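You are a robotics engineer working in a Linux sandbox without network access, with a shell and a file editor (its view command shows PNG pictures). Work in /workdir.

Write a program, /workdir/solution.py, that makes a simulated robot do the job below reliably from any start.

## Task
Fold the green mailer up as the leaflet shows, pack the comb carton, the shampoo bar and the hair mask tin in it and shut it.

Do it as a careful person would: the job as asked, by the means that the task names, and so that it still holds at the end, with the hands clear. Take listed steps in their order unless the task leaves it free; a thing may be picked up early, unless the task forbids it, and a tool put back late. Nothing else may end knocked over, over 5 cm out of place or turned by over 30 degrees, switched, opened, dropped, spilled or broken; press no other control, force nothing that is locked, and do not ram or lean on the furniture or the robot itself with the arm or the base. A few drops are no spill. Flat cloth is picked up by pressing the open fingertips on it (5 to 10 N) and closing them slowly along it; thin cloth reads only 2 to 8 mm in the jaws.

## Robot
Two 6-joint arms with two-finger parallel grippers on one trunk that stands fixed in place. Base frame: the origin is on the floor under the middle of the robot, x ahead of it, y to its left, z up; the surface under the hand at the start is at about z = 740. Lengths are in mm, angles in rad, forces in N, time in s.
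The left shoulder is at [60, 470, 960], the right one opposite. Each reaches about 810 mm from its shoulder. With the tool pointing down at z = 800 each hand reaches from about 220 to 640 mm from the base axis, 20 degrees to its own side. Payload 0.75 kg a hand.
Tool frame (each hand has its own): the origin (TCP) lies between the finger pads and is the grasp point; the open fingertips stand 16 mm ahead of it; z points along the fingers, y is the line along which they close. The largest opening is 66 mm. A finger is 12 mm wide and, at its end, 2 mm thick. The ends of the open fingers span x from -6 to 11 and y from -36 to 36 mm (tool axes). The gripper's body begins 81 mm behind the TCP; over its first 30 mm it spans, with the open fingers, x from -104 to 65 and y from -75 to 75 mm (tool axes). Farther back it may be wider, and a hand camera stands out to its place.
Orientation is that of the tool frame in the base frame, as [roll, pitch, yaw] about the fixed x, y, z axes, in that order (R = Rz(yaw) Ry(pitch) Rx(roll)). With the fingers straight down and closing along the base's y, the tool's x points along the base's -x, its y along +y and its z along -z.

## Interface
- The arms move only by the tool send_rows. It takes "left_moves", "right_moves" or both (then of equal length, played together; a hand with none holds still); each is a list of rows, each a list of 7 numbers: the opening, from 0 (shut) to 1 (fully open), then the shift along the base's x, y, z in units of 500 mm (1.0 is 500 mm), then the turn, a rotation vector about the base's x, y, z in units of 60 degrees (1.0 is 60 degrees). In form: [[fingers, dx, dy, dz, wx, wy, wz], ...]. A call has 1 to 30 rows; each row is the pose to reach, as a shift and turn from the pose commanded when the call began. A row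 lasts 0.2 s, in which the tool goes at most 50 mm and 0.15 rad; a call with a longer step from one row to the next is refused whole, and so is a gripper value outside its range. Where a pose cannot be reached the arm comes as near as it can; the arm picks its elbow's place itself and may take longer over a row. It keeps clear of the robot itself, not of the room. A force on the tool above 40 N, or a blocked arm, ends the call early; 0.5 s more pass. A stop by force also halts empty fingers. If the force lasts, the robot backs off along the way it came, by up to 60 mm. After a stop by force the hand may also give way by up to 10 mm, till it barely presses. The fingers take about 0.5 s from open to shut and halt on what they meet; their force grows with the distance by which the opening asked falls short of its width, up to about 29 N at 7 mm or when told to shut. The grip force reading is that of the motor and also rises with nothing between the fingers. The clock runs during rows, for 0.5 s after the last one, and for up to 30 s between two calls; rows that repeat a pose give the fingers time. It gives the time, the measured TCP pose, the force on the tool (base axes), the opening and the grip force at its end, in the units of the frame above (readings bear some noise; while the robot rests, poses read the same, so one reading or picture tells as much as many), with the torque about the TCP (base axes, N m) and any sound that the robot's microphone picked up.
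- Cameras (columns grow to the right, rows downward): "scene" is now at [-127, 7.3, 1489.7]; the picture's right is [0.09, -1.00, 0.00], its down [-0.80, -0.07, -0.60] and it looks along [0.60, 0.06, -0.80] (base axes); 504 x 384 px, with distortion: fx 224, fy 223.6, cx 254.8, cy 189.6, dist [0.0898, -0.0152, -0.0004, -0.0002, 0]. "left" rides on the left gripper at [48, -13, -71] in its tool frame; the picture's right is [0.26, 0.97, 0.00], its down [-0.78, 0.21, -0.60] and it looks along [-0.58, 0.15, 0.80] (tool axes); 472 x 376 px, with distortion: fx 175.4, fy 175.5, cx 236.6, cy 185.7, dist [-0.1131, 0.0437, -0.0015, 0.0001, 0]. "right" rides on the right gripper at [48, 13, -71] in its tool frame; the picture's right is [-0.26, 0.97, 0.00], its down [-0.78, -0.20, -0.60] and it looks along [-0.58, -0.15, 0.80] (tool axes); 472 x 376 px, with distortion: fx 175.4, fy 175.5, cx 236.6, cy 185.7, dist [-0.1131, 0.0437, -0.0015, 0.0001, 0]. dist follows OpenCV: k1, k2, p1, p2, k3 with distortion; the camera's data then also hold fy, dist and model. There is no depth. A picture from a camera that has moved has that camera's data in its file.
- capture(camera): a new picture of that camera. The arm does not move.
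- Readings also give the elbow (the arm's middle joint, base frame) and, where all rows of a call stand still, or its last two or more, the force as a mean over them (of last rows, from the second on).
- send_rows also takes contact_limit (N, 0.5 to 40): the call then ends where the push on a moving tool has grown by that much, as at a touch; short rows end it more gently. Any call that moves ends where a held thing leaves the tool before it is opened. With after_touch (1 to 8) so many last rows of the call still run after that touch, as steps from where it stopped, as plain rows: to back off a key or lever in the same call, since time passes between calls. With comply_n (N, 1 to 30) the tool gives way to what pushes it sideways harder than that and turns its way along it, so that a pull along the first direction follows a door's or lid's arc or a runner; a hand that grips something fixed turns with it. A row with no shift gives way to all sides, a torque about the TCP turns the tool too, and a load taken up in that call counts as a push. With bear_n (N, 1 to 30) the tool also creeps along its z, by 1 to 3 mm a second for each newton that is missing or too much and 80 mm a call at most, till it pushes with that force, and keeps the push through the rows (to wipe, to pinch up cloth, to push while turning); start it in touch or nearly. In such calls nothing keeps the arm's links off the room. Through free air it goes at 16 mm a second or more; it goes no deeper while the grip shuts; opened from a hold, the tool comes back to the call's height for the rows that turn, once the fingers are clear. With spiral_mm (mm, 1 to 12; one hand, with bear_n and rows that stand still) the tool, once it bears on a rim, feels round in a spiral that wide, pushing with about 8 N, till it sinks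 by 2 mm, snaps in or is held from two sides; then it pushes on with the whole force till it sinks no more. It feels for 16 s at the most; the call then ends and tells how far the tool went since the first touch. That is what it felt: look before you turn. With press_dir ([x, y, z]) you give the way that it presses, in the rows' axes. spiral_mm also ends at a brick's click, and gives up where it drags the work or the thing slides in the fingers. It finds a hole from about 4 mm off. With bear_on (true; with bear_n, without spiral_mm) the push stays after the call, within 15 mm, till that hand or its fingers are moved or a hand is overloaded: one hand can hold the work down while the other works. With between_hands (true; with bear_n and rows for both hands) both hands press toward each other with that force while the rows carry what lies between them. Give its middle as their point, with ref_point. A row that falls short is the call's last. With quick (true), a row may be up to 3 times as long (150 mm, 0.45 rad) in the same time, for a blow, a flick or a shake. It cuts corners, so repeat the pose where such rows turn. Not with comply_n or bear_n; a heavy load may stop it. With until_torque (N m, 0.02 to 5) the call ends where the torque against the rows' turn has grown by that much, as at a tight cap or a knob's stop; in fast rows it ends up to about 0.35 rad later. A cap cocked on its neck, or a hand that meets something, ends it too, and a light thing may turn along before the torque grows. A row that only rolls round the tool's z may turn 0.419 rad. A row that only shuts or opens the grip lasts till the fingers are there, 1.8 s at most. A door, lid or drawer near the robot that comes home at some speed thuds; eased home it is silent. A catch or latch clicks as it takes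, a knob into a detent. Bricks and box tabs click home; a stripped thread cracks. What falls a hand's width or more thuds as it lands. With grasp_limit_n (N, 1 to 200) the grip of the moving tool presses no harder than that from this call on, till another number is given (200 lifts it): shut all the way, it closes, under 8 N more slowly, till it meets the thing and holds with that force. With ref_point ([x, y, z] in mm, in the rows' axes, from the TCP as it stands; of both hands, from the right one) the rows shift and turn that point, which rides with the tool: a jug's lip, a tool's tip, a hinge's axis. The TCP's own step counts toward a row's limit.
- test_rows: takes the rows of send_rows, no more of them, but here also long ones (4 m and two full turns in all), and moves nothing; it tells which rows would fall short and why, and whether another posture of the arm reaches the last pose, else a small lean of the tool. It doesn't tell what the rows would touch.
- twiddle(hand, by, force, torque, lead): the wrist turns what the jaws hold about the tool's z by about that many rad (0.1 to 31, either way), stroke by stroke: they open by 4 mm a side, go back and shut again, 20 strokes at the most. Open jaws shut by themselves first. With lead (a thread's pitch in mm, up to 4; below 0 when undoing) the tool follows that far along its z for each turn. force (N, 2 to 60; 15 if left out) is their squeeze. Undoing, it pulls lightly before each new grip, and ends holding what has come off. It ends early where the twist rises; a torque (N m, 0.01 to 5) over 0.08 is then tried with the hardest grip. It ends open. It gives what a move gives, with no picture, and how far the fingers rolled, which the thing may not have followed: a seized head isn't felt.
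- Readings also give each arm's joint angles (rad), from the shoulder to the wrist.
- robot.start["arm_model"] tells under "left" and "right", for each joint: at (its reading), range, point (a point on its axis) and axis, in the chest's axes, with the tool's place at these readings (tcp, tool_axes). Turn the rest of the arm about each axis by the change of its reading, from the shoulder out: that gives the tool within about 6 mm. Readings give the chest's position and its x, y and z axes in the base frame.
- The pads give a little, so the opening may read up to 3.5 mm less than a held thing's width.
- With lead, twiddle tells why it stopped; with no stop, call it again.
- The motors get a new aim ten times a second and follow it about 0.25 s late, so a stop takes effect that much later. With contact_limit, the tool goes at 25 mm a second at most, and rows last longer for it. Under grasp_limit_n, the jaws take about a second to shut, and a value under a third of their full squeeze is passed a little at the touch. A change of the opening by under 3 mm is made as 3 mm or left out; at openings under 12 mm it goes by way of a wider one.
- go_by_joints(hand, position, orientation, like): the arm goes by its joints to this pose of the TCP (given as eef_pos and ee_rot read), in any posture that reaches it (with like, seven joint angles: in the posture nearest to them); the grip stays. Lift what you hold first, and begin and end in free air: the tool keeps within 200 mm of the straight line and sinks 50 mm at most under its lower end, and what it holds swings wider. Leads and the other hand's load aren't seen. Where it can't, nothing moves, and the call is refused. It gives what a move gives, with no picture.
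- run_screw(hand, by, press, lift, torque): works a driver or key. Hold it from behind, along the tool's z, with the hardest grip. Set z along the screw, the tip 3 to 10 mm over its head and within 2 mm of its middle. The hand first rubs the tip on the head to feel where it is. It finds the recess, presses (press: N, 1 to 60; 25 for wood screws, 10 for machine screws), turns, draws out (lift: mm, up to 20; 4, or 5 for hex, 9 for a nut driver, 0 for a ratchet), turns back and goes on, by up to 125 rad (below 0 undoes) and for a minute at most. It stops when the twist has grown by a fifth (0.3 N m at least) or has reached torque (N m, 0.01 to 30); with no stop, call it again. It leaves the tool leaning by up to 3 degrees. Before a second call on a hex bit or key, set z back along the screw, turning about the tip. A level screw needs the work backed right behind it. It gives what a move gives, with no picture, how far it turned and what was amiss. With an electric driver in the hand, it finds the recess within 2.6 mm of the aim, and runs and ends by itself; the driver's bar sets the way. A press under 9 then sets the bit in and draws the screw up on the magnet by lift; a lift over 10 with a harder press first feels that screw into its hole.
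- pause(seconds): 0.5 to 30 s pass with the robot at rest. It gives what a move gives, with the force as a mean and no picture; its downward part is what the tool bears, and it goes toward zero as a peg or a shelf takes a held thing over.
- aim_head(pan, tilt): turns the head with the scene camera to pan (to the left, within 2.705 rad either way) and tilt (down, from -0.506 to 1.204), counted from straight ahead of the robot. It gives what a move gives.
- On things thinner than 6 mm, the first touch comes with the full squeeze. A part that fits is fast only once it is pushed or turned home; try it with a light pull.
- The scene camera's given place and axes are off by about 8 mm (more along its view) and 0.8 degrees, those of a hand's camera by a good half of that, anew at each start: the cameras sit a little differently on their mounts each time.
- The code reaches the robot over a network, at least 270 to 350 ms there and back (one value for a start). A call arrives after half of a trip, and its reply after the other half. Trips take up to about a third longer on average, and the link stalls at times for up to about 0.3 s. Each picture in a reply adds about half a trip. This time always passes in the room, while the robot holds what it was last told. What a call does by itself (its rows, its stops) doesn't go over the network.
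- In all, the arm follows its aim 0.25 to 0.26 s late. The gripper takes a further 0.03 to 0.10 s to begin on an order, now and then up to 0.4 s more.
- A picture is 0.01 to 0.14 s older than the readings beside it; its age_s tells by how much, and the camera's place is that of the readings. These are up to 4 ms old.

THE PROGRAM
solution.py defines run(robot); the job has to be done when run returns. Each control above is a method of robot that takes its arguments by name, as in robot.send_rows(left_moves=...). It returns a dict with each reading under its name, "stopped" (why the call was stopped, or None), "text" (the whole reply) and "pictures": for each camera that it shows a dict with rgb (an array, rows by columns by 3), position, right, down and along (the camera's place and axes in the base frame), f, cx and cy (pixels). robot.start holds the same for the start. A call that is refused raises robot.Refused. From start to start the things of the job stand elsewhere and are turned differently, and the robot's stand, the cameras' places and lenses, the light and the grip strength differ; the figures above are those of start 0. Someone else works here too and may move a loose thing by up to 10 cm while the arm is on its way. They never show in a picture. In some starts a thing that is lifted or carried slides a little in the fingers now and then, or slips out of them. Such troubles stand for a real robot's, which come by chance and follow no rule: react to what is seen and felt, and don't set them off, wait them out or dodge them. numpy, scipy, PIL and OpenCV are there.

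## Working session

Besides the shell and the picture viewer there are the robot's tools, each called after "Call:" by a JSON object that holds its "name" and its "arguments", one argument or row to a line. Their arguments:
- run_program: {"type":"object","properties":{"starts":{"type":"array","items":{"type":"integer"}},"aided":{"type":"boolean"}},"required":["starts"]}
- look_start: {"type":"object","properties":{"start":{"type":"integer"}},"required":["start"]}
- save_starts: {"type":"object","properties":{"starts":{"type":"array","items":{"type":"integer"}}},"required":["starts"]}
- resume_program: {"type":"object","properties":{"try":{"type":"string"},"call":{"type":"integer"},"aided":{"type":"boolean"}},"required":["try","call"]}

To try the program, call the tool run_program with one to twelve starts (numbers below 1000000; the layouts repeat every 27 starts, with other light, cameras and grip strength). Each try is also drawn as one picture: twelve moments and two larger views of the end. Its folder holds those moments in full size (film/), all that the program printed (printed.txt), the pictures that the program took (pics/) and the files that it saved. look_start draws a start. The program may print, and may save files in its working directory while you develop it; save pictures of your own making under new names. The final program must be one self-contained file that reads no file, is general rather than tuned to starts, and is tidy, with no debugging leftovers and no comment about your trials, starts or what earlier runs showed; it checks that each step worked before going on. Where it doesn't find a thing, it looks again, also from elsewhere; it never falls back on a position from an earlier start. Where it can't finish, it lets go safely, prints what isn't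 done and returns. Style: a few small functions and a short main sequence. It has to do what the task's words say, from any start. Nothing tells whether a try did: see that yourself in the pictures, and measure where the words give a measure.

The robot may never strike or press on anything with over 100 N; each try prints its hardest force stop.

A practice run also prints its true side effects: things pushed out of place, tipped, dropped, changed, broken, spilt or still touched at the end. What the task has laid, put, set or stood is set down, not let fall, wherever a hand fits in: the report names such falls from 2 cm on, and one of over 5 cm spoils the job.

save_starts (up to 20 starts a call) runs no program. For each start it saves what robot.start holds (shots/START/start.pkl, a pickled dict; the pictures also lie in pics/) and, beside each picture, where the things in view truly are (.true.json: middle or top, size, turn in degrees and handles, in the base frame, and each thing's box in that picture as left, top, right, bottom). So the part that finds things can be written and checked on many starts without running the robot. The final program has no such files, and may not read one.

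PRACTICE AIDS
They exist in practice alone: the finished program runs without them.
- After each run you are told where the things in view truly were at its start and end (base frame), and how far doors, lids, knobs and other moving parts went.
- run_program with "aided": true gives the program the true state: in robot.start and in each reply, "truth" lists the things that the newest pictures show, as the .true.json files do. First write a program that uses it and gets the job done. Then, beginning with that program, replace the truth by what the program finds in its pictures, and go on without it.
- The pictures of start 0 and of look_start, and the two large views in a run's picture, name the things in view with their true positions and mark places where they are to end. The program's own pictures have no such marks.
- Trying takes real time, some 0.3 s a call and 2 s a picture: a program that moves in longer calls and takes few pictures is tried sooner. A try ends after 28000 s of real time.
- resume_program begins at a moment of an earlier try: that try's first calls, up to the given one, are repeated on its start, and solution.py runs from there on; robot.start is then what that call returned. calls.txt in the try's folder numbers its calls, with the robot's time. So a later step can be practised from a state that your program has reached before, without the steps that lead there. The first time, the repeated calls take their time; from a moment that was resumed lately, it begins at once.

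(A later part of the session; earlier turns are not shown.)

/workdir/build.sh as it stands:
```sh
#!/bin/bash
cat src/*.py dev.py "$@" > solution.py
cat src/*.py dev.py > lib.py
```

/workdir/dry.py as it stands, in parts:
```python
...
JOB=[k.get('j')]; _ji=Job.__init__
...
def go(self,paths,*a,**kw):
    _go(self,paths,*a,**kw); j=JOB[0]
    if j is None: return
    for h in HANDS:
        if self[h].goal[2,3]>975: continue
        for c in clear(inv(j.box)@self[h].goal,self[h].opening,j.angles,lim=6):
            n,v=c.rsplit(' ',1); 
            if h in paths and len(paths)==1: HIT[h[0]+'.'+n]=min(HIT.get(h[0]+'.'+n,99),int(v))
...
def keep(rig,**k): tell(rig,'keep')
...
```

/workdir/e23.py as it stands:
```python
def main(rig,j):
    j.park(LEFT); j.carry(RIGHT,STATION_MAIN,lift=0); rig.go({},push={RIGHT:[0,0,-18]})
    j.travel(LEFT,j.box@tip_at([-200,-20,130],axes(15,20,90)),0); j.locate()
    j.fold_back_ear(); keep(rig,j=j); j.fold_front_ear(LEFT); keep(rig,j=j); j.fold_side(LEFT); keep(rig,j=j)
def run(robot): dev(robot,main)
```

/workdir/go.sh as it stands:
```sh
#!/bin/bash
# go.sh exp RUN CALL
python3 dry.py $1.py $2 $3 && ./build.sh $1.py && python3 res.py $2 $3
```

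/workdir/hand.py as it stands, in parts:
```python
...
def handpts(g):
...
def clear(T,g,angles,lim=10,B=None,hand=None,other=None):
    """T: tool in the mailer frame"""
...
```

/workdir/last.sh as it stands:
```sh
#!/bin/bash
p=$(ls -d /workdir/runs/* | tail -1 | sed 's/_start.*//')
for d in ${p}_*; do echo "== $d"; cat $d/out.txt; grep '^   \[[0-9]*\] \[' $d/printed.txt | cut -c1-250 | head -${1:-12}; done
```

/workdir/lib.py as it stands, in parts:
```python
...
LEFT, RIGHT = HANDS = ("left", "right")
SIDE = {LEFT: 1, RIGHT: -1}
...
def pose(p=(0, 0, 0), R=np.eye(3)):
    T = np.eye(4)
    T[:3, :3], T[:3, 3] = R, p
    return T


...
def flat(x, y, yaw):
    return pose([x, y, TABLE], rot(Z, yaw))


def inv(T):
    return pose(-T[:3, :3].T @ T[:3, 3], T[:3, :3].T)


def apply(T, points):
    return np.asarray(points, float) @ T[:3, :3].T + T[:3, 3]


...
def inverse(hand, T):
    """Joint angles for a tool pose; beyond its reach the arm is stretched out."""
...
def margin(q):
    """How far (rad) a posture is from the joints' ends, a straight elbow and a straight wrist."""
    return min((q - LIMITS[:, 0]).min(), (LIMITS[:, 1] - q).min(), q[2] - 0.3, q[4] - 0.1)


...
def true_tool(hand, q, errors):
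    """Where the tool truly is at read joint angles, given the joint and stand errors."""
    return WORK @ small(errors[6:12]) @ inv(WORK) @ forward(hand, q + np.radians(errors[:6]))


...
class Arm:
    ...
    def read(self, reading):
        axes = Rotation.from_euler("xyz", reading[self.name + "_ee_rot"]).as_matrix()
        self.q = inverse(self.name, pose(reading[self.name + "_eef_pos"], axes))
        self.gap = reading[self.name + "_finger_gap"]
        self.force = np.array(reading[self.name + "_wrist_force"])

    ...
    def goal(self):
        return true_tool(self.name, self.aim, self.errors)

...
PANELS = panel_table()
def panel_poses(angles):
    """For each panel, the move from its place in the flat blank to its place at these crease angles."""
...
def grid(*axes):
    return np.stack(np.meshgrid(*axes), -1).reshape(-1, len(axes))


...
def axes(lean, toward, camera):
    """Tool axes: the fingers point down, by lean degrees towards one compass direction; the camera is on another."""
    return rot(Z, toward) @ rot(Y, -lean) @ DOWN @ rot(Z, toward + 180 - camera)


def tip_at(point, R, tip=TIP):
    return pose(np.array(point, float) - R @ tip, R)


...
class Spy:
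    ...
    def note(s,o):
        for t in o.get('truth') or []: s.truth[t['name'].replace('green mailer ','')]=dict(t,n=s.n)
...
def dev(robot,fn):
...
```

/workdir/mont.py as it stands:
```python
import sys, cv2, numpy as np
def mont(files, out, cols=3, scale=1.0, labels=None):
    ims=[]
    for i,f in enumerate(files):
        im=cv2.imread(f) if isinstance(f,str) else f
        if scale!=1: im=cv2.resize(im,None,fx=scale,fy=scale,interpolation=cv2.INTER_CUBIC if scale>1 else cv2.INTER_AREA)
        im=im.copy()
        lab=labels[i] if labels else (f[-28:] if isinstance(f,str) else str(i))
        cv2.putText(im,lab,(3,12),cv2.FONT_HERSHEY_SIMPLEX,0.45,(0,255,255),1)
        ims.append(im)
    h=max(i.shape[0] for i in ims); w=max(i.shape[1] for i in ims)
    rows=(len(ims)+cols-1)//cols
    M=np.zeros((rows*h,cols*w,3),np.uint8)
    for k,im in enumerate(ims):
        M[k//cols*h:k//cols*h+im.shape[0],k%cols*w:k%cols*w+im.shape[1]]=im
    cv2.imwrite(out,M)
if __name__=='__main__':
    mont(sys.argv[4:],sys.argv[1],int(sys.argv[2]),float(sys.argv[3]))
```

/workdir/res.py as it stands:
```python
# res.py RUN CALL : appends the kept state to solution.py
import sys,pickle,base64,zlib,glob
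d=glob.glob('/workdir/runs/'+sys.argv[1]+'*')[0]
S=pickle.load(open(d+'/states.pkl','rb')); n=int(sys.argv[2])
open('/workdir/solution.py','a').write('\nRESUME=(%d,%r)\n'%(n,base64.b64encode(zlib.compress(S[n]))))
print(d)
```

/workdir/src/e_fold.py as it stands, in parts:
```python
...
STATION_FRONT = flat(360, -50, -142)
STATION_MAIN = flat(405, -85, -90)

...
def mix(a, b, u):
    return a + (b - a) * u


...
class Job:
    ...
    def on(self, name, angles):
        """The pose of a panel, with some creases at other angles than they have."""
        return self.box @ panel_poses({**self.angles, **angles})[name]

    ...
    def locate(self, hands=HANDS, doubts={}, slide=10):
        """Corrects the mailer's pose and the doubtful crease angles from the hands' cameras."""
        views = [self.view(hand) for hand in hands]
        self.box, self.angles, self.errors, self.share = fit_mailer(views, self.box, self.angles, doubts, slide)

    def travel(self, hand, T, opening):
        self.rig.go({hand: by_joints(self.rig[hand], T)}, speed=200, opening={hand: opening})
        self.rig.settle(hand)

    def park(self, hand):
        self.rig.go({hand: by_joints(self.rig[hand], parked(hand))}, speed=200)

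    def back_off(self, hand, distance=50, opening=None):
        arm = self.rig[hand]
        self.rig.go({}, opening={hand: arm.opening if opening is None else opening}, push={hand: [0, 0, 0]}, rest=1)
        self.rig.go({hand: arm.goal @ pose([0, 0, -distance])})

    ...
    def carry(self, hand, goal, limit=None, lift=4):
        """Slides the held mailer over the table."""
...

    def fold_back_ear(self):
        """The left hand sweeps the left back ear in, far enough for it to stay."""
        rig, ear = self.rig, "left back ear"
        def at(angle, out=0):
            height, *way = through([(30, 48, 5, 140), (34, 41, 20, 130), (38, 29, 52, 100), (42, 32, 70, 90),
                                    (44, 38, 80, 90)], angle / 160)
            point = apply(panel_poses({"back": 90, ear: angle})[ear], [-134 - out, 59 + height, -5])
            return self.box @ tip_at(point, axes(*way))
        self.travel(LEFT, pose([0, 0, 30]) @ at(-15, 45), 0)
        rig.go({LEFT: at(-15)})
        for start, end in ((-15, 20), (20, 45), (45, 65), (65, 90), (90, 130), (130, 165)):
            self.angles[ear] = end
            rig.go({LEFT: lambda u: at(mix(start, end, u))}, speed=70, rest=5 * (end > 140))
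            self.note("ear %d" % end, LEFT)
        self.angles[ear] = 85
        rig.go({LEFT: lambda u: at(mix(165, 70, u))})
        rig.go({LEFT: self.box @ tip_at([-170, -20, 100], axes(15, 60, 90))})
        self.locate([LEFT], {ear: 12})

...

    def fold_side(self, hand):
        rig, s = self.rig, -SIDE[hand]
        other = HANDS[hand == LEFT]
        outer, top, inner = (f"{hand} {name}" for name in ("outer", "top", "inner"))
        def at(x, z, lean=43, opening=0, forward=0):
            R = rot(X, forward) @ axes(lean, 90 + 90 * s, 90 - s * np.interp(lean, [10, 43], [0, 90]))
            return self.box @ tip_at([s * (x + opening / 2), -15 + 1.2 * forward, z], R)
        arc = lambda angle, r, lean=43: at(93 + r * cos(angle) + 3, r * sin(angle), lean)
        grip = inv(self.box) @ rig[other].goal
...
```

View /workdir/v/a.png

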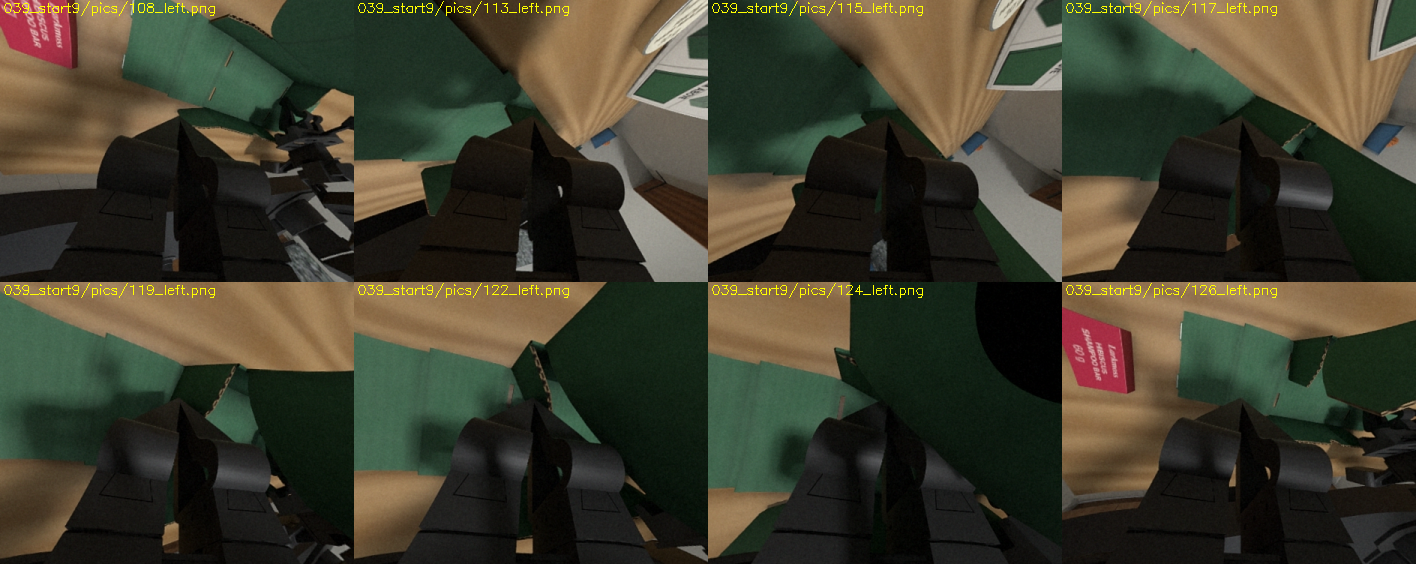

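View /workdir/v/b.png

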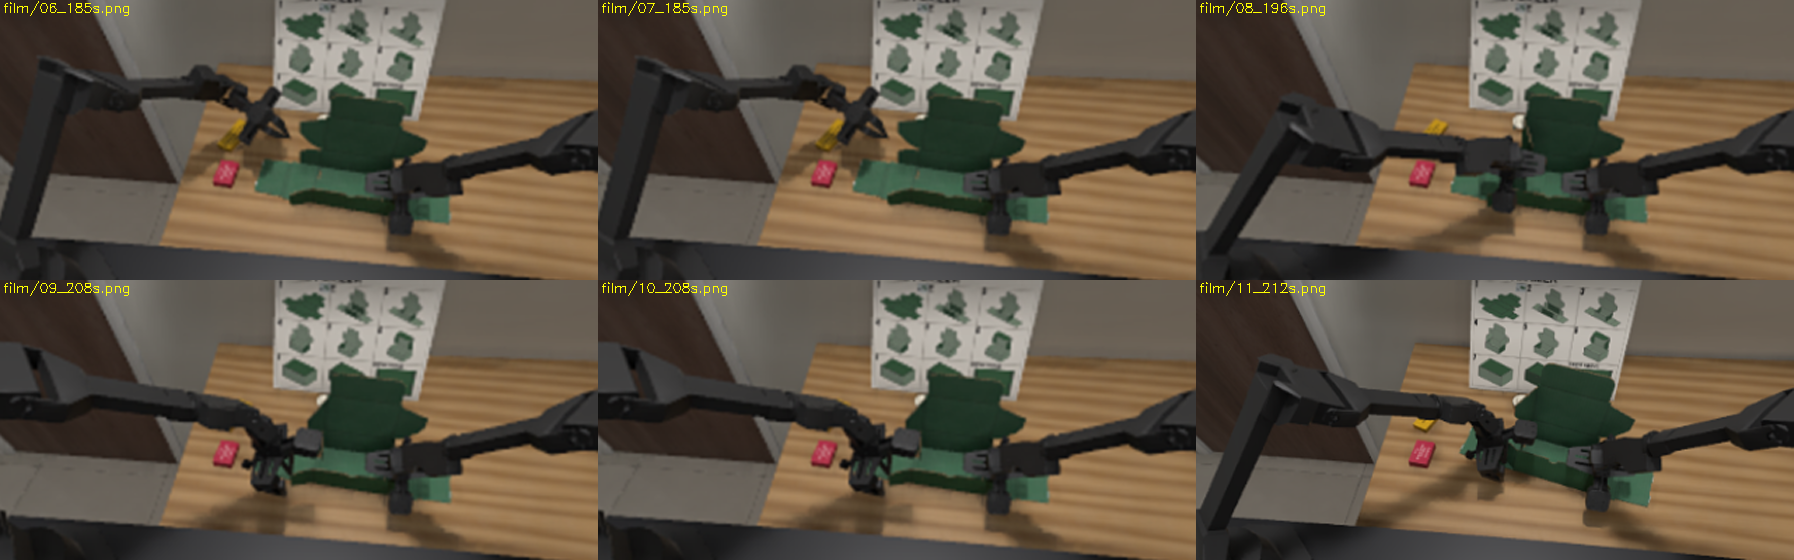

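```bash
cd /workdir; cat > best.py <<'EOF'
from hand import *
from scipy.spatial import cKDTree
def cloud(angles,names=None,step=4.):
    P=panel_poses(angles); out=[]
    for n,(_,_,_,o) in PANELS.items():
        if names and not names(n): continue
        o=np.array(o,float); g=grid(np.arange(o[:,0].min(),o[:,0].max()+.1,step),np.arange(o[:,1].min(),o[:,1].max()+.1,step)); d=np.roll(o,-1,0)-o; r=g[:,None]-o
        g=g[((d[:,0]*r[...,1]-d[:,1]*r[...,0])>=-1e-6).all(1)]
        e=np.concatenate([np.linspace(a,a+b,int(np.linalg.norm(b)/step)+2) for a,b in zip(o,d)]); g=np.vstack([g,e])
        out.append(apply(P[n],np.c_[g,np.full(len(g),1.5)]))
    return np.vstack(out)
def sdf(p,g):
    """distance of points (tool frame) to the hand's body"""
    w=max(62,g/2+42); D=[]
    for lo,hi in (((-30,-w,-111),(30,w,-70)),((-35,-35,-260),(35,35,-111)),((-104,-22,-140),(-30,22,-88)),((30,-28,-111),(65,28,-68))):
        lo,hi=np.array(lo),np.array(hi); q=abs(p-(lo+hi)/2)-(hi-lo)/2; D.append((np.linalg.norm(np.maximum(q,0),axis=1)+np.minimum(q.max(1),0)).min())
    return min(D)
BODY=np.vstack([v for k,v in handpts(0).items() if k in('rail','body','mount','cam')])[::5]
def plan(hand,B,tips,states,other=None,leans=range(15,61,5),heads=range(-60,121,10),cams=range(-180,180,15),ok=None,g=0,cap=30):
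    layers=[]
    oth=apply(other[0],np.vstack(list(handpts(other[1]).values())))[::6] if other else np.zeros((0,3))
    for i,(tip,st) in enumerate(zip(tips,states)):
        C=cloud(st,step=8.); C=np.vstack([C[C[:,2]>6],oth]); L=[]
        for l in leans:
            for h in heads:
                for c in cams:
                    R=axes(l,h,c)
                    if ok and not ok(i,R,l,h): continue
                    T=tip_at(tip,R); q=inverse(hand,B@T)
                    if margin(q)<.17: continue
                    b=apply(T,BODY); bb=apply(B,b)
                    s=min(sdf(apply(inv(T),C),g),b[:,2].min()-5,bb[bb[:,2]<850,0].min(initial=999)-180,cap)
                    if s>0: L.append((s,q,(l,h,c),R))
        layers.append(L)
        if not L: print('none at',i); return
    cost=[np.exp(-np.array([x[0] for x in layers[0]])/6)]; back=[]
    for A,Bn in zip(layers,layers[1:]):
        qa,qb=np.array([x[1] for x in A]),np.array([x[1] for x in Bn]); d=abs(qa[:,None]-qb[None]).max(2)
        Ra,Rb=np.array([x[3].ravel() for x in A]),np.array([x[3].ravel() for x in Bn]); ang=np.arccos(np.clip((Ra@Rb.T-1)/2,-1,1))
        t=cost[-1][:,None]+np.where((d>.9)|(ang>.4),1e3,0)+.05*d**2+.15*ang**2; back.append(t.argmin(0)); cost.append(t.min(0)+np.exp(-np.array([x[0] for x in Bn])/6))
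    k=cost[-1].argmin(); print('cost %.2f'%cost[-1][k]); path=[k]
    for b in back[::-1]: path.append(b[path[-1]])
    for L,k,tip in zip(layers,path[::-1],tips): print('  ',np.round(tip),L[k][2],'clear %.0f'%L[k][0],np.degrees(L[k][1][2:]).astype(int))
def wedge_ok(R,n,slack=0):
    """the tip, not the wedge, meets a plane pushed along n"""
    t=R.T@n; return t[2]>=abs(t[0])*.29+abs(t[1])*.44-slack
RH=(panel_poses({'back':90})['back']@tip_at([90,66,39],axes(62,-90,90)),3)
EOF
./build.sh e23.py; cat > t.py <<'EOF'
from best import *
ear='left back ear'; ph=[-12,8,28,50,75,100,130,165]
for B in (flat(405,-85,-90),flat(390,-70,-115)):
    st=[{'back':90,'front':85,'right back ear':90,ear:p,'left front ear':-20} for p in ph]
    tips=[apply(panel_poses(s)[ear],[-136,59+35,-5]) for s in st]
    ns=[panel_poses(s)[ear][:3,2] for s in st]
    plan(LEFT,B,tips,st,RH,heads=range(-20,111,10),leans=range(25,66,5),ok=lambda i,R,l,h:wedge_ok(R,ns[i],.85))
EOF
time python3 t.py
```

```text
cost 0.49
   [-134.   75.   36.] (55, 10, -90) clear 24 [ 90  91  37 -44]
   [-136.   59.   36.] (55, 10, -90) clear 28 [ 94  95  36 -48]
   [-134.   43.   36.] (55, 10, -90) clear 26 [ 97  99  36 -51]
   [-125.   28.   36.] (50, 20, -90) clear 30 [102 109  23 -61]
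   [-108.   16.   37.] (50, 20, -90) clear 30 [101 112  21 -61]
   [-88.  13.  37.] (55, 10, -90) clear 21 [ 96 105  31 -52]
   [-65.  20.  36.] (60, 10, -75) clear 10 [ 92 112  34 -42]
   [-47.  41.  36.] (65, 20, -75) clear 10 [ 90 135  32 -66]
cost 0.42
   [-134.   75.   36.] (55, 20, -180) clear 23 [  62   67   53 -126]
   [-136.   59.   36.] (50, 20, 165) clear 30 [  67   62   50 -138]
   [-134.   43.   36.] (50, 30, 165) clear 23 [  81   73   38 -153]
   [-125.   28.   36.] (40, 40, 150) clear 20 [  86   56   26 -151]
   [-108.   16.   37.] (35, 50, 135) clear 23 [  87   33   20 -143]
   [-88.  13.  37.] (30, 60, 120) clear 21 [  82    5   24 -129]
   [-65.  20.  36.] (30, 70, 105) clear 20 [  77  -10   27 -128]
   [-47.  41.  36.] (35, 90, 90) clear 14 [  66  -33   35 -122]
real	0m15.333s
user	0m16.030s
sys	0m0.172s
```

```bash
cd /workdir; cat > t.py <<'EOF'
from best import *
ear='left front ear'; ph=[-30,0,30,60,90,120,150]
for B in (flat(390,-70,-118),):
  for lbe in (88,0):
    st=[{'back':90,'front':85,'right back ear':90,ear:p,'left back ear':lbe} for p in ph]
    tips=[apply(panel_poses(s)[ear],[-134,-59-11,-5]) for s in st]
    ns=[panel_poses(s)[ear][:3,2] for s in st]
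    plan(LEFT,B,tips,st,RH,heads=range(-90,131,10),leans=range(20,51,5),ok=lambda i,R,l,h:wedge_ok(R,ns[i],-.05),cap=20)
ear='right front ear'
for B in (flat(390,-70,-118),flat(390,-80,-90),flat(390,-90,-70)):
    st=[{'back':88,'front':88,'right back ear':90,ear:p,'left back ear':90,'left front ear':90,'left outer':90,'left top':90,'left inner':90} for p in ph]
    tips=[apply(panel_poses(s)[ear],[134,-59-11,-5]) for s in st]
    ns=[panel_poses(s)[ear][:3,2] for s in st]
    plan(RIGHT,B,tips,st,(tip_at([-89,-5,25],axes(8,90,90)),10),heads=range(50,271,10),leans=range(20,51,5),ok=lambda i,R,l,h:wedge_ok(R,ns[i],-.05),cap=20)
EOF
time python3 t.py
```

```text
cost 1000.47
   [-125.  -87.   10.] (35, 120, -90) clear 20 [ 98 -54  40  79]
   [-134.  -66.   12.] (25, 80, -90) clear 20 [101 -17  19  39]
   [-131.  -44.   14.] (30, 50, -105) clear 20 [ 98  37  19 -31]
   [-118.  -25.   15.] (35, 30, -90) clear 20 [ 89  51  33 -28]
   [-97. -16.  16.] (40, 20, -75) clear 20 [ 81  55  41 -14]
   [-74. -19.  16.] (45, 10, -60) clear 20 [75 58 50  2]
   [-55. -32.  15.] (45, 0, -60) clear 19 [69 54 57 10]
cost 1000.48
   [-125.  -87.   10.] (35, 120, -90) clear 20 [ 98 -54  40  79]
   [-134.  -66.   12.] (25, 80, -90) clear 20 [101 -17  19  39]
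   [-131.  -44.   14.] (30, 50, -105) clear 20 [ 98  37  19 -31]
   [-118.  -25.   15.] (35, 30, -90) clear 20 [ 89  51  33 -28]
   [-97. -16.  16.] (40, 20, -75) clear 20 [ 81  55  41 -14]
   [-74. -19.  16.] (40, 10, -60) clear 20 [73 51 49  9]
   [-55. -32.  15.] (40, 0, -60) clear 18 [68 48 56 16]
none at 0
cost 1000.76
   [125. -87.  12.] (30, 50, -30) clear 17 [114 -39  49  34]
   [134. -66.  12.] (35, 70, -30) clear 20 [123 -60  40  55]
   [131. -43.  13.] (35, 90, -30) clear 20 [129 -83  29  74]
   [118. -25.  14.] (20, 150, -30) clear 20 [122  27  16 -47]
   [ 97. -15.  14.] (25, 170, -15) clear 17 [117  48  23 -83]
   [ 74. -18.  14.] (35, 180, 0) clear 18 [ 116   69   31 -118]
   [ 55. -32.  13.] (50, 190, 15) clear 14 [ 114   83   47 -148]
cost 1000.73
   [125. -87.  12.] (30, 60, -90) clear 20 [128 -67  29  94]
   [134. -66.  12.] (25, 70, -90) clear 20 [126 -58  20  79]
   [131. -43.  13.] (35, 150, -90) clear 20 [123  75  30 -67]
   [118. -25.  14.] (35, 150, -105) clear 20 [118  72  30 -46]
   [ 97. -15.  14.] (35, 170, -105) clear 20 [106  54  42 -24]
   [ 74. -18.  14.] (40, 180, -120) clear 20 [101  55  51  -6]
   [ 55. -32.  13.] (40, 190, -120) clear 17 [98 50 55  1]
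real	0m12.564s
user	0m13.292s
sys	0m0.052s
```

```bash
cd /workdir; python3 - <<'EOF'
s=open('src/e_fold.py').read()
s=s.replace("STATION_MAIN = flat(405, -85, -90)","STATION = {LEFT: flat(395, -60, -118), RIGHT: flat(410, -20, -65)}")
i=s.index('    def fold_back_ear'); k=s.index('    def fold_side')
s=s[:i]+'''    def sweep_ear(self, hand, ear, keys):
        """Shut fingertips push an ear in, far enough for it to stay. keys: angle, height and tool axes, for the left side."""
        rig, s, wall = self.rig, -SIDE[hand], PANELS[ear][0]
        keys, y = np.array(keys, float), PANELS[wall][1][1]
        def at(angle, out=0):
            height, lean, *ways = (np.interp(angle, keys[:, 0], column) for column in keys.T[1:])
            point = apply(panel_poses({**self.angles, ear: angle})[ear], [s * (134 + out), y + np.sign(y) * height, -5])
            return self.box @ tip_at(point, axes(lean, *(90 + s * (90 - np.array(ways)))))
        first, last = self.angles.get(ear, 0) - 16, keys[-1, 0]
        self.travel(hand, pose([0, 0, 75 - keys[0, 1]]) @ at(first, 25), 0)
        rig.go({hand: at(first)})
        for start, end in ((first, 25), (25, 60), (60, 100), (100, 130), (130, last)):
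            self.angles[ear] = end
            rig.go({hand: lambda u: at(mix(start, end, u))}, speed=70, rest=5 * (end == last))
            self.note("ear %d" % end, hand)
        self.angles[ear] = 85
        rig.go({hand: lambda u: at(mix(last, 60, u))})
        rig.go({hand: pose([0, 0, 95 - keys[0, 1]]) @ at(60, 50)})
        self.locate([hand], {ear: 12, wall: 3})

    def fold_back_ear(self):
        self.sweep_ear(LEFT, "left back ear", [(0, 35, 52, 20, 172), (28, 35, 50, 30, 163), (50, 35, 41, 40, 150), (75, 35, 34, 50, 135),
                                               (100, 36, 30, 60, 120), (130, 38, 30, 72, 105), (165, 40, 36, 85, 92)])

    def fold_front_ear(self, hand):
        self.sweep_ear(hand, hand + " front ear", [(0, 10, 27, 56, -90), (30, 10, 30, 48, -95), (60, 10, 35, 30, -90), (90, 10, 39, 20, -78),
                                                   (120, 10, 42, 10, -65), (155, 10, 43, 0, -60)])

'''+s[k:]
open('src/e_fold.py','w').write(s)
s=open('dry.py').read()
s=s.replace("""    _go(self,paths,*a,**kw); j=JOB[0]
""","""    n0=len(self.queue); _go(self,paths,*a,**kw); j=JOB[0]
""").replace("""        for c in clear(inv(j.box)@self[h].goal,self[h].opening,j.angles,lim=6):
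""","""        if h not in paths: continue
        for c in [c for row in self.queue[n0:][::-2] for c in clear(inv(j.box)@true_tool(h,row[h][0],self[h].errors),self[h].opening,j.angles,lim=10) if not c.startswith('fing') or not any(w in c for w in('ear','outer','top','inner'))]:
""").replace("        if self[h].goal[2,3]>975: continue\n","")
open('dry.py','w').write(s)
EOF
cat > e23.py <<'EOF'
def main(rig,j):
    j.back_off(LEFT,60); j.park(LEFT); rig.go({},push={RIGHT:[0,0,0]}); j.carry(RIGHT,STATION[LEFT],lift=2); rig.go({},push={RIGHT:[0,0,-18]}); j.note('carried')
    j.travel(LEFT,j.box@tip_at([-190,-20,130],axes(20,40,130)),0); j.locate()
    j.fold_back_ear(); keep(rig,j=j); j.fold_front_ear(LEFT); keep(rig,j=j); j.fold_side(LEFT); keep(rig,j=j)
def run(robot): dev(robot,main)
EOF
./go.sh e23 038 79 | tail -n +2 | cut -c1-250
```

```text
   15s ear 25 {'l.margin': 9, 'l.far': -622} l[  30   64   49   57   58 -129]
   20s ear 165 {'hh': 19} 
   24s keep {'hh': 23} 
   34s ear 155 {'l.fing-front': 1} 
   42s lifted {'l.far': -619, 'l.low': 23, 'r.mount-front': 5, 'r.mount-right front ear': 5} 
   44s under {'l.far': -612, 'l.low': 23, 'r.mount-front': 5, 'r.mount-right front ear': 6} 
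   46s outer 68 {'l.rail-left inner': 6} 
   46s outer 92 {'l.rail-left wing': 10} 
   47s up {'l.rail-left wing': 8} 
   50s over {'l.cam-lid': 8, 'l.cam-tuck': 7} 
rows time 53.2
/workdir/runs/038_start9
```

```bash
cd /workdir; sed -i 's/flat(395, -60, -118)/flat(380, -60, -118)/; s/(165, 40, 36, 85, 92)/(165, 40, 38, 78, 95)/' src/e_fold.py; ./go.sh e23 038 79 | tail -n +2 | cut -c1-250
```

```text
   15s ear 25 {'l.far': -607, 'r.plat': 195} 
   17s ear 60 {'r.plat': 195} 
   18s ear 100 {'r.plat': 195} 
   19s ear 130 {'r.plat': 195} 
   20s ear 165 {'r.plat': 195, 'hh': 24} 
   24s keep {'r.plat': 195, 'hh': 27} 
   30s ear 25 {'l.margin': 14, 'r.plat': 195} l[ 48  33 108  27  13 -10]
   31s ear 60 {'r.plat': 195} 
   32s ear 100 {'r.plat': 195} 
   32s ear 130 {'r.plat': 195} 
   34s ear 155 {'r.plat': 195, 'l.fing-front': 1} 
   37s keep {'r.plat': 195} 
   42s lifted {'l.far': -604, 'l.low': 23, 'r.plat': 192, 'r.mount-front': 5, 'r.mount-right front ear': 5} 
   43s under {'l.low': 23, 'r.plat': 192, 'r.mount-front': 5, 'r.mount-right front ear': 6} 
   44s outer 42 {'r.plat': 195} 
   45s outer 68 {'r.plat': 195, 'l.rail-left inner': 6} 
   46s outer 92 {'r.plat': 195, 'l.rail-left wing': 10} 
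   47s up {'r.plat': 195, 'l.rail-left wing': 8} 
   50s over {'r.plat': 195, 'l.cam-lid': 8, 'l.cam-tuck': 7} 
   50s opened {'r.plat': 195} 
   51s down 58 {'r.plat': 195} 
   51s down 42 {'r.plat': 195} 
   52s down 29 {'r.plat': 195} 
   53s shut {'r.plat': 195} 
rows time 53.0
/workdir/runs/038_start9
```

Call:
{"name": "resume_program", "arguments": {
  "try": "runs/038_start9",
  "call": 79,
  "aided": true
}}

```text
start 9: the program ran to its end; ended at 182 s after 5 calls; force stops 0; side effects: order box right back ear is still touched; picture: runs/040_start9/film.png
truly, at the start (base frame, mm): green mailer middle [345.0, -78.0, 741.0], turned -98.0 degrees; comb carton middle [568.0, 249.0, 748.0], turned 157.0 degrees; green mailer inside top [349.0, -79.0, 743.0], turned -98.0 degrees; shampoo bar middle [431.0, 246.0, 750.0], turned 174.0 degrees; hair mask tin middle [485.0, 117.0, 749.0], turned -18.0 degrees; green mailer left inner wall middle [374.0, 126.0, 741.0], turned to 0.0 degrees (shut 90.0, open 0.0); green mailer front wall middle [252.0, -65.0, 741.0], turned to 0.0 degrees (shut 90.0, open 0.0); green mailer back wall middle [439.0, -91.0, 741.0], turned to -0.0 degrees (shut 90.0, open 0.0); green mailer right outer wall middle [327.0, -206.0, 741.0], turned to -0.0 degrees (shut 90.0, open 0.0); green mailer left wall top middle [368.0, 88.0, 741.0], turned to 0.0 degrees (shut 90.0, open 0.0); green mailer right front ear middle [237.0, -180.0, 741.0], turned to -0.0 degrees (shut 90.0, open 0.0); green mailer right back ear middle [421.0, -206.0, 741.0], turned to 0.0 degrees (shut 90.0, open 0.0); green mailer right wall top middle [322.0, -244.0, 741.0], turned to 0.0 degrees (shut 90.0, open 0.0); green mailer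 left outer wall middle [363.0, 50.0, 741.0], turned to -0.0 degrees (shut 90.0, open 0.0); green mailer left front ear middle [269.0, 50.0, 741.0], turned to -0.0 degrees (shut 90.0, open 0.0); green mailer left back ear middle [453.0, 24.0, 741.0], turned to 0.0 degrees (shut 90.0, open 0.0)
truly, at the end (base frame, mm): green mailer middle [415.0, -59.0, 742.0], turned -134.0 degrees; comb carton middle [568.0, 249.0, 748.0], turned 157.0 degrees; green mailer inside top [418.0, -62.0, 744.0], turned -134.0 degrees; shampoo bar middle [431.0, 246.0, 750.0], turned 174.0 degrees; hair mask tin middle [637.0, 0.0, 749.0], turned -3.0 degrees; green mailer right back ear middle [370.0, -152.0, 775.0], turned to 73.8 degrees (shut 90.0, open 0.0); green mailer right outer wall middle [325.0, -152.0, 741.0], turned to 0.5 degrees (shut 90.0, open 0.0); green mailer right wall top middle [298.0, -180.0, 742.0], turned to 0.1 degrees (shut 90.0, open 0.0); green mailer right front ear middle [284.0, -92.0, 775.0], turned to -20.3 degrees (shut 90.0, open 0.0); green mailer right inner wall middle [271.0, -207.0, 742.0], turned to 0.1 degrees (shut 90.0, open 0.0); green mailer back wall middle [456.0, -100.0, 778.0], turned to 92.3 degrees (shut 90.0, open 0.0); green mailer right lid wing middle [377.0, -175.0, 870.0], turned to 0.6 degrees (shut 90.0, open 0.0); green mailer left front ear middle [444.0, 72.0, 777.0], turned to -20.3 degrees (shut 90.0, open 0.0); green mailer front wall middle [370.0, -16.0, 777.0], turned to 84.9 degrees (shut 90.0, open 0.0); green mailer lid middle [453.0, -98.0, 871.0], turned to -0.1 degrees (shut 90.0, open 0.0); green mailer left lid wing middle [528.0, -20.0, 872.0], turned to 1.2 degrees (shut 90.0, open 0.0)
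truly, parts that move: green mailer left inner wall turns from 90 (shut) to 0 (open) degrees: 0 at the start, 0 to 0 on the way, 0 at the end; green mailer front wall turns from 90 (shut) to 0 (open) degrees: 0 at the start, 0 to 85 on the way, 84.9 at the end; green mailer back wall turns from 90 (shut) to 0 (open) degrees: -0 at the start, -0 to 92.4 on the way, 92.3 at the end; green mailer right outer wall turns from 90 (shut) to 0 (open) degrees: -0 at the start, -0 to 0.5 on the way, 0.5 at the end; green mailer left wall top turns from 90 (shut) to 0 (open) degrees: 0 at the start, 0 to 0 on the way, 0 at the end; green mailer right front ear turns from 90 (shut) to 0 (open) degrees: -0 at the start, -20.3 to -0 on the way, -20.3 at the end; green mailer right back ear turns from 90 (shut) to 0 (open) degrees: 0 at the start, 0 to 89.4 on the way, 73.8 at the end; green mailer right wall top turns from 90 (shut) to 0 (open) degrees: 0 at the start, 0 to 0.1 on the way, 0.1 at the end
```

```bash
cd /workdir; ./last.sh
```

```text
== /workdir/runs/040_start9
[80 173s] carried box[415, -60, 742] -135 t0 | F84 B92 rfe-20 lbe1 rbe74 | r [88 18  9] e[-1 -4  2] F[ 0 11 26] g2
   [84] moved [-13.6  25.6 -16.7] sd[0.6 0.7 0.2] fit0.67 err[ 0.3  0.3 -0.4]
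^^^^^^^^^^^^^^^^^^^^^^^^^^^^^^^^^^^^^^^^^^^^^^^^^^^^^^^^^^^^^^^^^^^^^^^^^^^^^^^^
                                           (100, 36, 30, 60, 120), (130, 38, 30, 72, 105), (165, 40, 38, 78, 95)])
                                           ^^^^^^^^^^^^^^^^^^^^^^^^^^^^^^^^^^^^^^^^^^^^^^^^^^^^^^^^^^^^^^^^^^^^^^^
  File "solution.py", line 839, in sweep_ear
    self.travel(hand, pose([0, 0, 75 - keys[0, 1]]) @ at(first, 25), 0)
    ~~~~~~~~~~~^^^^^^^^^^^^^^^^^^^^^^^^^^^^^^^^^^^^^^^^^^^^^^^^^^^^^^^^
  File "solution.py", line 712, in travel
    self.rig.go({hand: by_joints(self.rig[hand], T)}, speed=200, opening={hand: opening})
    ~~~~~~~~~~~^^^^^^^^^^^^^^^^^^^^^^^^^^^^^^^^^^^^^^^^^^^^^^^^^^^^^^^^^^^^^^^^^^^^^^^^^^
  File "solution.py", line 250, in go
    raise Failed(f"the {hand} hand cannot reach {poses[-1][:3, 3].round()}")
<run_path>.Failed: the left hand cannot reach [519.  36. 829.]
```

```bash
cd /workdir; python3 - <<'EOF'
s=open('src/e_fold.py').read()
s=s.replace('''    def sweep_ear''','''    def swing_back(self, angle, force=0):
        """Turns the back wall by its held ear; the table bears the floor."""
        start = self.angles["back"]
        grip = inv(self.on("back", {})) @ self.rig[RIGHT].goal
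        self.rig.go({RIGHT: lambda u: self.on("back", {"back": mix(start, angle, u)}) @ grip}, speed=70,
                    push={RIGHT: [0, 0, -force]})
        self.angles["back"] = angle

    def sweep_ear''')
open('src/e_fold.py','w').write(s)
EOF
cat > e23.py <<'EOF'
def main(rig,j):
    j.angles['back']=92; j.back_off(LEFT,60); j.park(LEFT); j.swing_back(46); j.note('relaxed'); j.carry(RIGHT,STATION[LEFT],lift=6); j.note('carried'); j.swing_back(70,5); j.swing_back(88,18); j.note('up')
    j.travel(LEFT,j.box@tip_at([-190,-20,130],axes(20,40,130)),0); j.locate(); keep(rig,j=j)
    j.fold_back_ear(); keep(rig,j=j); j.fold_front_ear(LEFT); keep(rig,j=j); j.fold_side(LEFT); keep(rig,j=j)
def run(robot): dev(robot,main)
EOF
./go.sh e23 038 79 | grep -v "{'r.plat': 19.}" | cut -c1-250
```

```text
    5s relaxed {'r.fing-back': 0, 'r.fing-lid': 0, 'r.fing-right wing': 0, 'r.rail-lid': 0, 'r.rail-right wing': 0, 'r.body-lid': 0, 'r.body-tuck': 0, 'r.body-right wing': 0, 'r.mount-lid': 5, 'r.mount-tuck': 2, 'r.mount-right wing': 7, 'r.cam-lid': 
    7s carried {'r.fing-back': 7, 'r.fing-lid': 9, 'r.rail-right wing': 9, 'r.cam-lid': 0, 'r.cam-right wing': 9} 
    9s up {'r.plat': 201, 'r.mount-front': 9} 
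   15s keep {'r.plat': 201} 
   19s ear 25 {'l.margin': 14, 'l.far': -608, 'r.plat': 201} l[  31   61   56   59   56 -132]
   20s ear 60 {'r.plat': 201} 
   21s ear 100 {'r.plat': 201} 
   22s ear 130 {'r.plat': 201} 
   24s ear 165 {'r.plat': 201, 'hh': 24} 
   27s keep {'r.plat': 201, 'hh': 27} 
   34s ear 25 {'l.margin': 14, 'r.plat': 201} l[ 48  33 108  27  13 -10]
   34s ear 60 {'r.plat': 201} 
   35s ear 100 {'r.plat': 201} 
   36s ear 130 {'r.plat': 201} 
   37s ear 155 {'r.plat': 201, 'l.fing-front': 1} 
   40s keep {'r.plat': 201} 
   45s lifted {'l.far': -604, 'l.low': 23, 'r.plat': 197, 'r.mount-front': 10} 
   47s under {'l.low': 23, 'r.plat': 197, 'r.mount-front': 9} 
   48s outer 42 {'r.plat': 201} 
   49s outer 68 {'r.plat': 201, 'l.rail-left inner': 6} 
   49s outer 92 {'r.plat': 201} 
   50s up {'r.plat': 201} 
   53s over {'r.plat': 201} 
   54s opened {'r.plat': 201} 
   54s down 58 {'r.plat': 201} 
   55s down 42 {'r.plat': 201} 
   55s down 29 {'r.plat': 201} 
   56s shut {'r.plat': 201} 
rows time 56.400000000000006
/workdir/runs/038_start9
```

Call:
{"name": "resume_program", "arguments": {
  "try": "runs/038_start9",
  "call": 79,
  "aided": true
}}

```text
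start 9: the program ran to its end; ended at 267 s after 61 calls; force stops 0; side effects: order box right back ear is still touched; picture: runs/041_start9/film.png
truly, at the start (base frame, mm): green mailer middle [345.0, -78.0, 741.0], turned -98.0 degrees; comb carton middle [568.0, 249.0, 748.0], turned 157.0 degrees; green mailer inside top [349.0, -79.0, 743.0], turned -98.0 degrees; shampoo bar middle [431.0, 246.0, 750.0], turned 174.0 degrees; hair mask tin middle [485.0, 117.0, 749.0], turned -18.0 degrees; green mailer left inner wall middle [374.0, 126.0, 741.0], turned to 0.0 degrees (shut 90.0, open 0.0); green mailer front wall middle [252.0, -65.0, 741.0], turned to 0.0 degrees (shut 90.0, open 0.0); green mailer back wall middle [439.0, -91.0, 741.0], turned to -0.0 degrees (shut 90.0, open 0.0); green mailer right outer wall middle [327.0, -206.0, 741.0], turned to -0.0 degrees (shut 90.0, open 0.0); green mailer left wall top middle [368.0, 88.0, 741.0], turned to 0.0 degrees (shut 90.0, open 0.0); green mailer right front ear middle [237.0, -180.0, 741.0], turned to -0.0 degrees (shut 90.0, open 0.0); green mailer right back ear middle [421.0, -206.0, 741.0], turned to 0.0 degrees (shut 90.0, open 0.0); green mailer right wall top middle [322.0, -244.0, 741.0], turned to 0.0 degrees (shut 90.0, open 0.0); green mailer left outer wall middle [363.0, 50.0, 741.0], turned to -0.0 degrees (shut 90.0, open 0.0); green mailer left front ear middle [269.0, 50.0, 741.0], turned to -0.0 degrees (shut 90.0, open 0.0); green mailer left back ear middle [453.0, 24.0, 741.0], turned to 0.0 degrees (shut 90.0, open 0.0)
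truly, at the end (base frame, mm): green mailer middle [374.0, -69.0, 741.0], turned -112.0 degrees; comb carton middle [568.0, 249.0, 748.0], turned 157.0 degrees; green mailer inside top [377.0, -71.0, 743.0], turned -112.0 degrees; shampoo bar middle [431.0, 246.0, 750.0], turned 174.0 degrees; hair mask tin middle [637.0, 0.0, 749.0], turned -4.0 degrees; green mailer right back ear middle [370.0, -161.0, 775.0], turned to 97.7 degrees (shut 90.0, open 0.0); green mailer left front ear middle [366.0, 48.0, 781.0], turned to 52.6 degrees (shut 90.0, open 0.0); green mailer left outer wall middle [422.0, 48.0, 754.0], turned to 21.0 degrees (shut 90.0, open 0.0); green mailer left back ear middle [436.0, 0.0, 775.0], turned to 95.9 degrees (shut 90.0, open 0.0); green mailer right outer wall middle [325.0, -189.0, 742.0], turned to 0.5 degrees (shut 90.0, open 0.0); green mailer left wall top middle [434.0, 79.0, 770.0], turned to 57.3 degrees (shut 90.0, open 0.0); green mailer left inner wall middle [437.0, 85.0, 808.0], turned to 1.3 degrees (shut 90.0, open 0.0); green mailer right wall top middle [310.0, -225.0, 742.0], turned to 0.1 degrees (shut 90.0, open 0.0); green mailer right front ear middle [259.0, -147.0, 771.0], turned to -13.9 degrees (shut 90.0, open 0.0); green mailer back wall middle [427.0, -91.0, 777.0], turned to 92.3 degrees (shut 90.0, open 0.0); green mailer front wall middle [308.0, -42.0, 774.0], turned to 69.5 degrees (shut 90.0, open 0.0)
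truly, parts that move: green mailer left inner wall turns from 90 (shut) to 0 (open) degrees: 0 at the start, 0 to 12.1 on the way, 1.3 at the end; green mailer front wall turns from 90 (shut) to 0 (open) degrees: 0 at the start, 0 to 85.1 on the way, 69.5 at the end; green mailer back wall turns from 90 (shut) to 0 (open) degrees: -0 at the start, -0 to 92.3 on the way, 92.3 at the end; green mailer right outer wall turns from 90 (shut) to 0 (open) degrees: -0 at the start, -0 to 2.9 on the way, 0.5 at the end; green mailer left wall top turns from 90 (shut) to 0 (open) degrees: 0 at the start, 0 to 106.6 on the way, 57.3 at the end; green mailer right front ear turns from 90 (shut) to 0 (open) degrees: -0 at the start, -20.3 to -0 on the way, -13.9 at the end; green mailer right back ear turns from 90 (shut) to 0 (open) degrees: 0 at the start, 0 to 99 on the way, 97.7 at the end; green mailer right wall top turns from 90 (shut) to 0 (open) degrees: 0 at the start, 0 to 0.1 on the way, 0.1 at the end
```

```bash
cd /workdir; ./last.sh
```

```text
== /workdir/runs/041_start9
[80 173s] relaxed box[391, -60, 742] -148 t0 | F84 B47 rfe-20 lbe1 rbe89 | r [88 37 35] e[-1  0  2] F[ 9  8 -6] g2
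[81 176s] carried box[388, -59, 742] -119 t0 | F84 B46 rfe-20 lbe1 rbe89 | r [90 37 35] e[0 1 2] F[-12  -9   4] g2
[82 178s] up box[388, -59, 742] -119 t0 | F84 B92 rfe-20 lbe1 rbe86 | r [91 20  8] e[ 1 -2 -2] F[ 3  5 18] g2
   [86] moved [-3.   2.1 -1.4] sd[0.7 0.7 0.2] fit0.49 err[-2.4  0.2 -0.1]
KEPT at call 86
[89 193s] ear 25 box[388, -60, 742] -119 t0 | B92 rfe-20 lbe26 rbe87 lw1 | l [-136   49   35] e[-3  1 -2] F[ 19 -10 -10] g0 | r [94 20  8] e[ 1 -2 -2] F[ 1  2 13] g2
[91 196s] ear 60 box[388, -60, 742] -119 t0 | B92 lfe-20 rfe-20 lbe57 rbe87 lw1 | l [-120   26   37] e[-3  1 -1] F[ 16 -10  -9] g0 | r [94 20  8] e[ 1 -2 -2] F[ 1  1 12] g2
[93 198s] ear 100 box[388, -60, 741] -119 t0 | B92 lfe-20 rfe-20 lbe84 rbe87 lw1 | l [-102   20   41] e[-13   4   2] F[-9 19  5] g0 | r [94 20  8] e[ 1 -2 -2] F[ 1  2 14] g2
[95 200s] ear 130 box[388, -61, 742] -120 t0 | F84 B92 lfe-20 rfe-20 lbe122 rbe87 lw1 | l [-71  22  40] e[-4 -1 -1] F[-10  17   4] g0 | r [94 20  8] e[ 2 -2 -2] F[-1  1 12] g2
[97 204s] ear 165 box[388, -61, 741] -120 t0 | F84 B92 rfe-20 lbe165 rbe87 lw1 | l [-50  41  40] e[-1 -2 -2] F[-8 15  5] g0 | r [94 20  8] e[ 2 -2 -2] F[-1  0 13] g2
   [99] moved [ 1.8 -0.2 -1.2] sd[1.1 1.5 0.4] fit0.75 err[-1.5 -0.6 -0.3] lbe 86~11(100) B 92~0(92)
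KEPT at call 99
[102 217s] ear 25 box[388, -65, 741] -119 t0 | B92 lfe8 rfe-20 lbe94 rbe89 | l [-142  -44   17] e[-9  3  4] F[-9 14  9] g0 | r [95 24  8] e[ 4  1 -2] F[-2 -1 15] g2
[104 219s] ear 60 box[384, -65, 741] -117 t0 | F85 B92 lfe41 rfe-20 lbe93 rbe90 | l [-125  -23   17] e[-7  3  2] F[-10  11   6] g0 | r [95 24  8] e[ 4  1 -2] F[-1 -2 15] g2
[106 222s] ear 100 box[381, -65, 741] -115 t0 | B92 lfe76 rfe-20 lbe92 rbe91 lw1 | l [-95 -12  18] e[-6  4  2] F[-10  11   6] g0 | r [94 24  8] e[ 4  0 -2] F[ 0 -1 13] g2
[108 224s] ear 130 box[374, -65, 741] -112 t0 | F82 B92 lfe87 rfe-20 lbe97 rbe95 lw1 | l [-75 -19  17] e[-8  3  1] F[-13  14   6] g0 | r [94 24  8] e[ 4  0 -2] F[-1  0 12] g2
[110 226s] ear 155 box[368, -66, 741] -108 t0 | F76 B92 lfe79 rfe-20 lbe105 rbe99 lw-6 | l [-61 -30  18] e[-8  5  3] F[-11  15   7] g0 | r [94 24  8] e[ 4  0 -2] F[-1  0 13] g2
   [112] moved [ 14.8 -10.1  10.5] sd[0.9 1.1 0.2] fit0.93 err[0.8 1.4 0.2] lfe 85~12(?) F 83~3(77)
KEPT at call 112
[115 238s] lifted box[371, -66, 746] -110 t3 | F81 B92 rfe-20 rbe97 RO2 lid-1 | l [-259  -16    5] e[-1 -1  0] F[-14   6   8] g0 | r [85 18  8] e[ 3 -1 -3] F[ 6 12  4] g2
[117 241s] under box[371, -68, 741] -110 t0 | F81 B92 lfe43 rfe-20 rbe97 LO6 LT9 LI9 | l [-233  -12   28] e[-8  3  1] F[ 16  -2 -10] g0 | r [86 19  7] e[ 5 -1 -3] F[ -7 -15  23] g2
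[119 243s] outer 42 box[371, -68, 741] -110 t0 | F74 B92 lfe45 rfe-20 rbe97 LO18 LT44 LI12 lw-1 | l [-182  -15   70] e[-5  0 -3] F[-1  3 -8] g0 | r [86 19  7] e[ 5 -1 -2] F[-2 -2 15] g2
[121 246s] outer 68 box[373, -69, 742] -112 t0 | F71 B92 lfe51 rfe-17 lbe96 rbe97 LO22 LT98 LI11 lw-1 | l [-129   -9   66] e[-10   6   9] F[-15  24  16] g0 | r [86 20  7] e[ 6  0 -3] F[-1 -2 17] g2
[123 248s] outer 92 box[374, -70, 741] -113 t0 | F66 B92 lfe103 rfe-12 lbe95 rbe97 LO50 LT106 LI3 lw-1 | l [-97  -7  76] e[-3  8 20] F[-11  16  20] g0 | r [87 20  7] e[ 6  0 -3] F[-2 -2 15] g2
[125 250s] up box[374, -70, 741] -112 t0 | F69 B92 lfe52 rfe-13 lbe95 rbe97 LT57 LI1 lw-1 | l [-99 -16 116] e[-2 -1 -2] F[-2  1 -9] g0 | r [87 19  7] e[ 6  0 -2] F[-2 -2 15] g2
[128 254s] over box[374, -69, 741] -112 t0 | F69 B92 lfe52 rfe-13 lbe95 rbe97 LO21 lid-1 lw-1 | l [-53  -7  77] e[-1 -2 -1] F[-13  22   0] g0 | r [87 19  7] e[ 6  0 -2] F[-2 -3 15] g2
[130 257s] opened box[374, -69, 741] -112 t0 | B92 lfe52 rfe-13 lbe95 rbe97 LO21 LT57 LI1 lw-1 | l [-86  -6  78] e[0 0 0] F[ 13 -22  -5] g64 | r [87 19  7] e[ 6  0 -2] F[-2 -3 15] g2
[132 259s] down 58 box[374, -69, 741] -112 t0 | B92 lfe52 rfe-13 lbe95 rbe97 LO21 LT57 LI1 lw-1 | l [-77  -6  57] e[-1 -1 -1] F[-12  19   2] g64 | r [86 19  7] e[ 6  0 -2] F[-2 -3 14] g2
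[134 260s] down 42 box[374, -69, 741] -112 t0 | F69 B92 lfe52 rfe-13 lbe95 rbe97 LO21 LT57 LI1 | l [-75  -5  42] e[-1  1  0] F[-2  4  3] g52 | r [86 19  7] e[ 6  0 -2] F[-3 -3 15] g2
[136 262s] down 29 box[374, -69, 741] -112 t0 | F69 B92 lfe52 rfe-13 lbe95 rbe97 LO21 LT57 LI1 | l [-80  -6  29] e[-1  0  0] F[ 3 -5  4] g35 | r [86 19  7] e[ 6  0 -2] F[-3 -4 15] g2
[140 265s] shut box[374, -69, 741] -112 t0 | F69 B92 lfe52 rfe-13 lbe95 rbe97 LO21 LT57 LI1 | l [-90  -6  22] e[0 0 0] F[ 13 -20  -6] g0 | r [86 19  7] e[ 6  0 -2] F[-3 -3 15] g2
KEPT at call 140
```

```bash
cd /workdir; ls runs/041_start9/pics/*.png | sed 's/.*\///' | tr '\n' ' '; p=runs/041_start9/pics; python3 mont.py v/a.png 4 0.75 $(ls $p/*left.png | tail -n +16 | head -12)
```

```text
105_right.png 113_left.png 114_right.png 117_left.png 120_left.png 122_left.png 124_left.png 126_left.png 129_left.png 132_left.png 134_left.png 137_left.png 139_left.png 141_left.png 143_left.png 147_left.png 149_left.png 151_left.png 153_left.png 155_left.png 158_left.png 160_left.png 161_right.png 163_left.png 165_left.png 167_left.png 170_left.png 172_left.png 173_right.png 174_scene.png 
```

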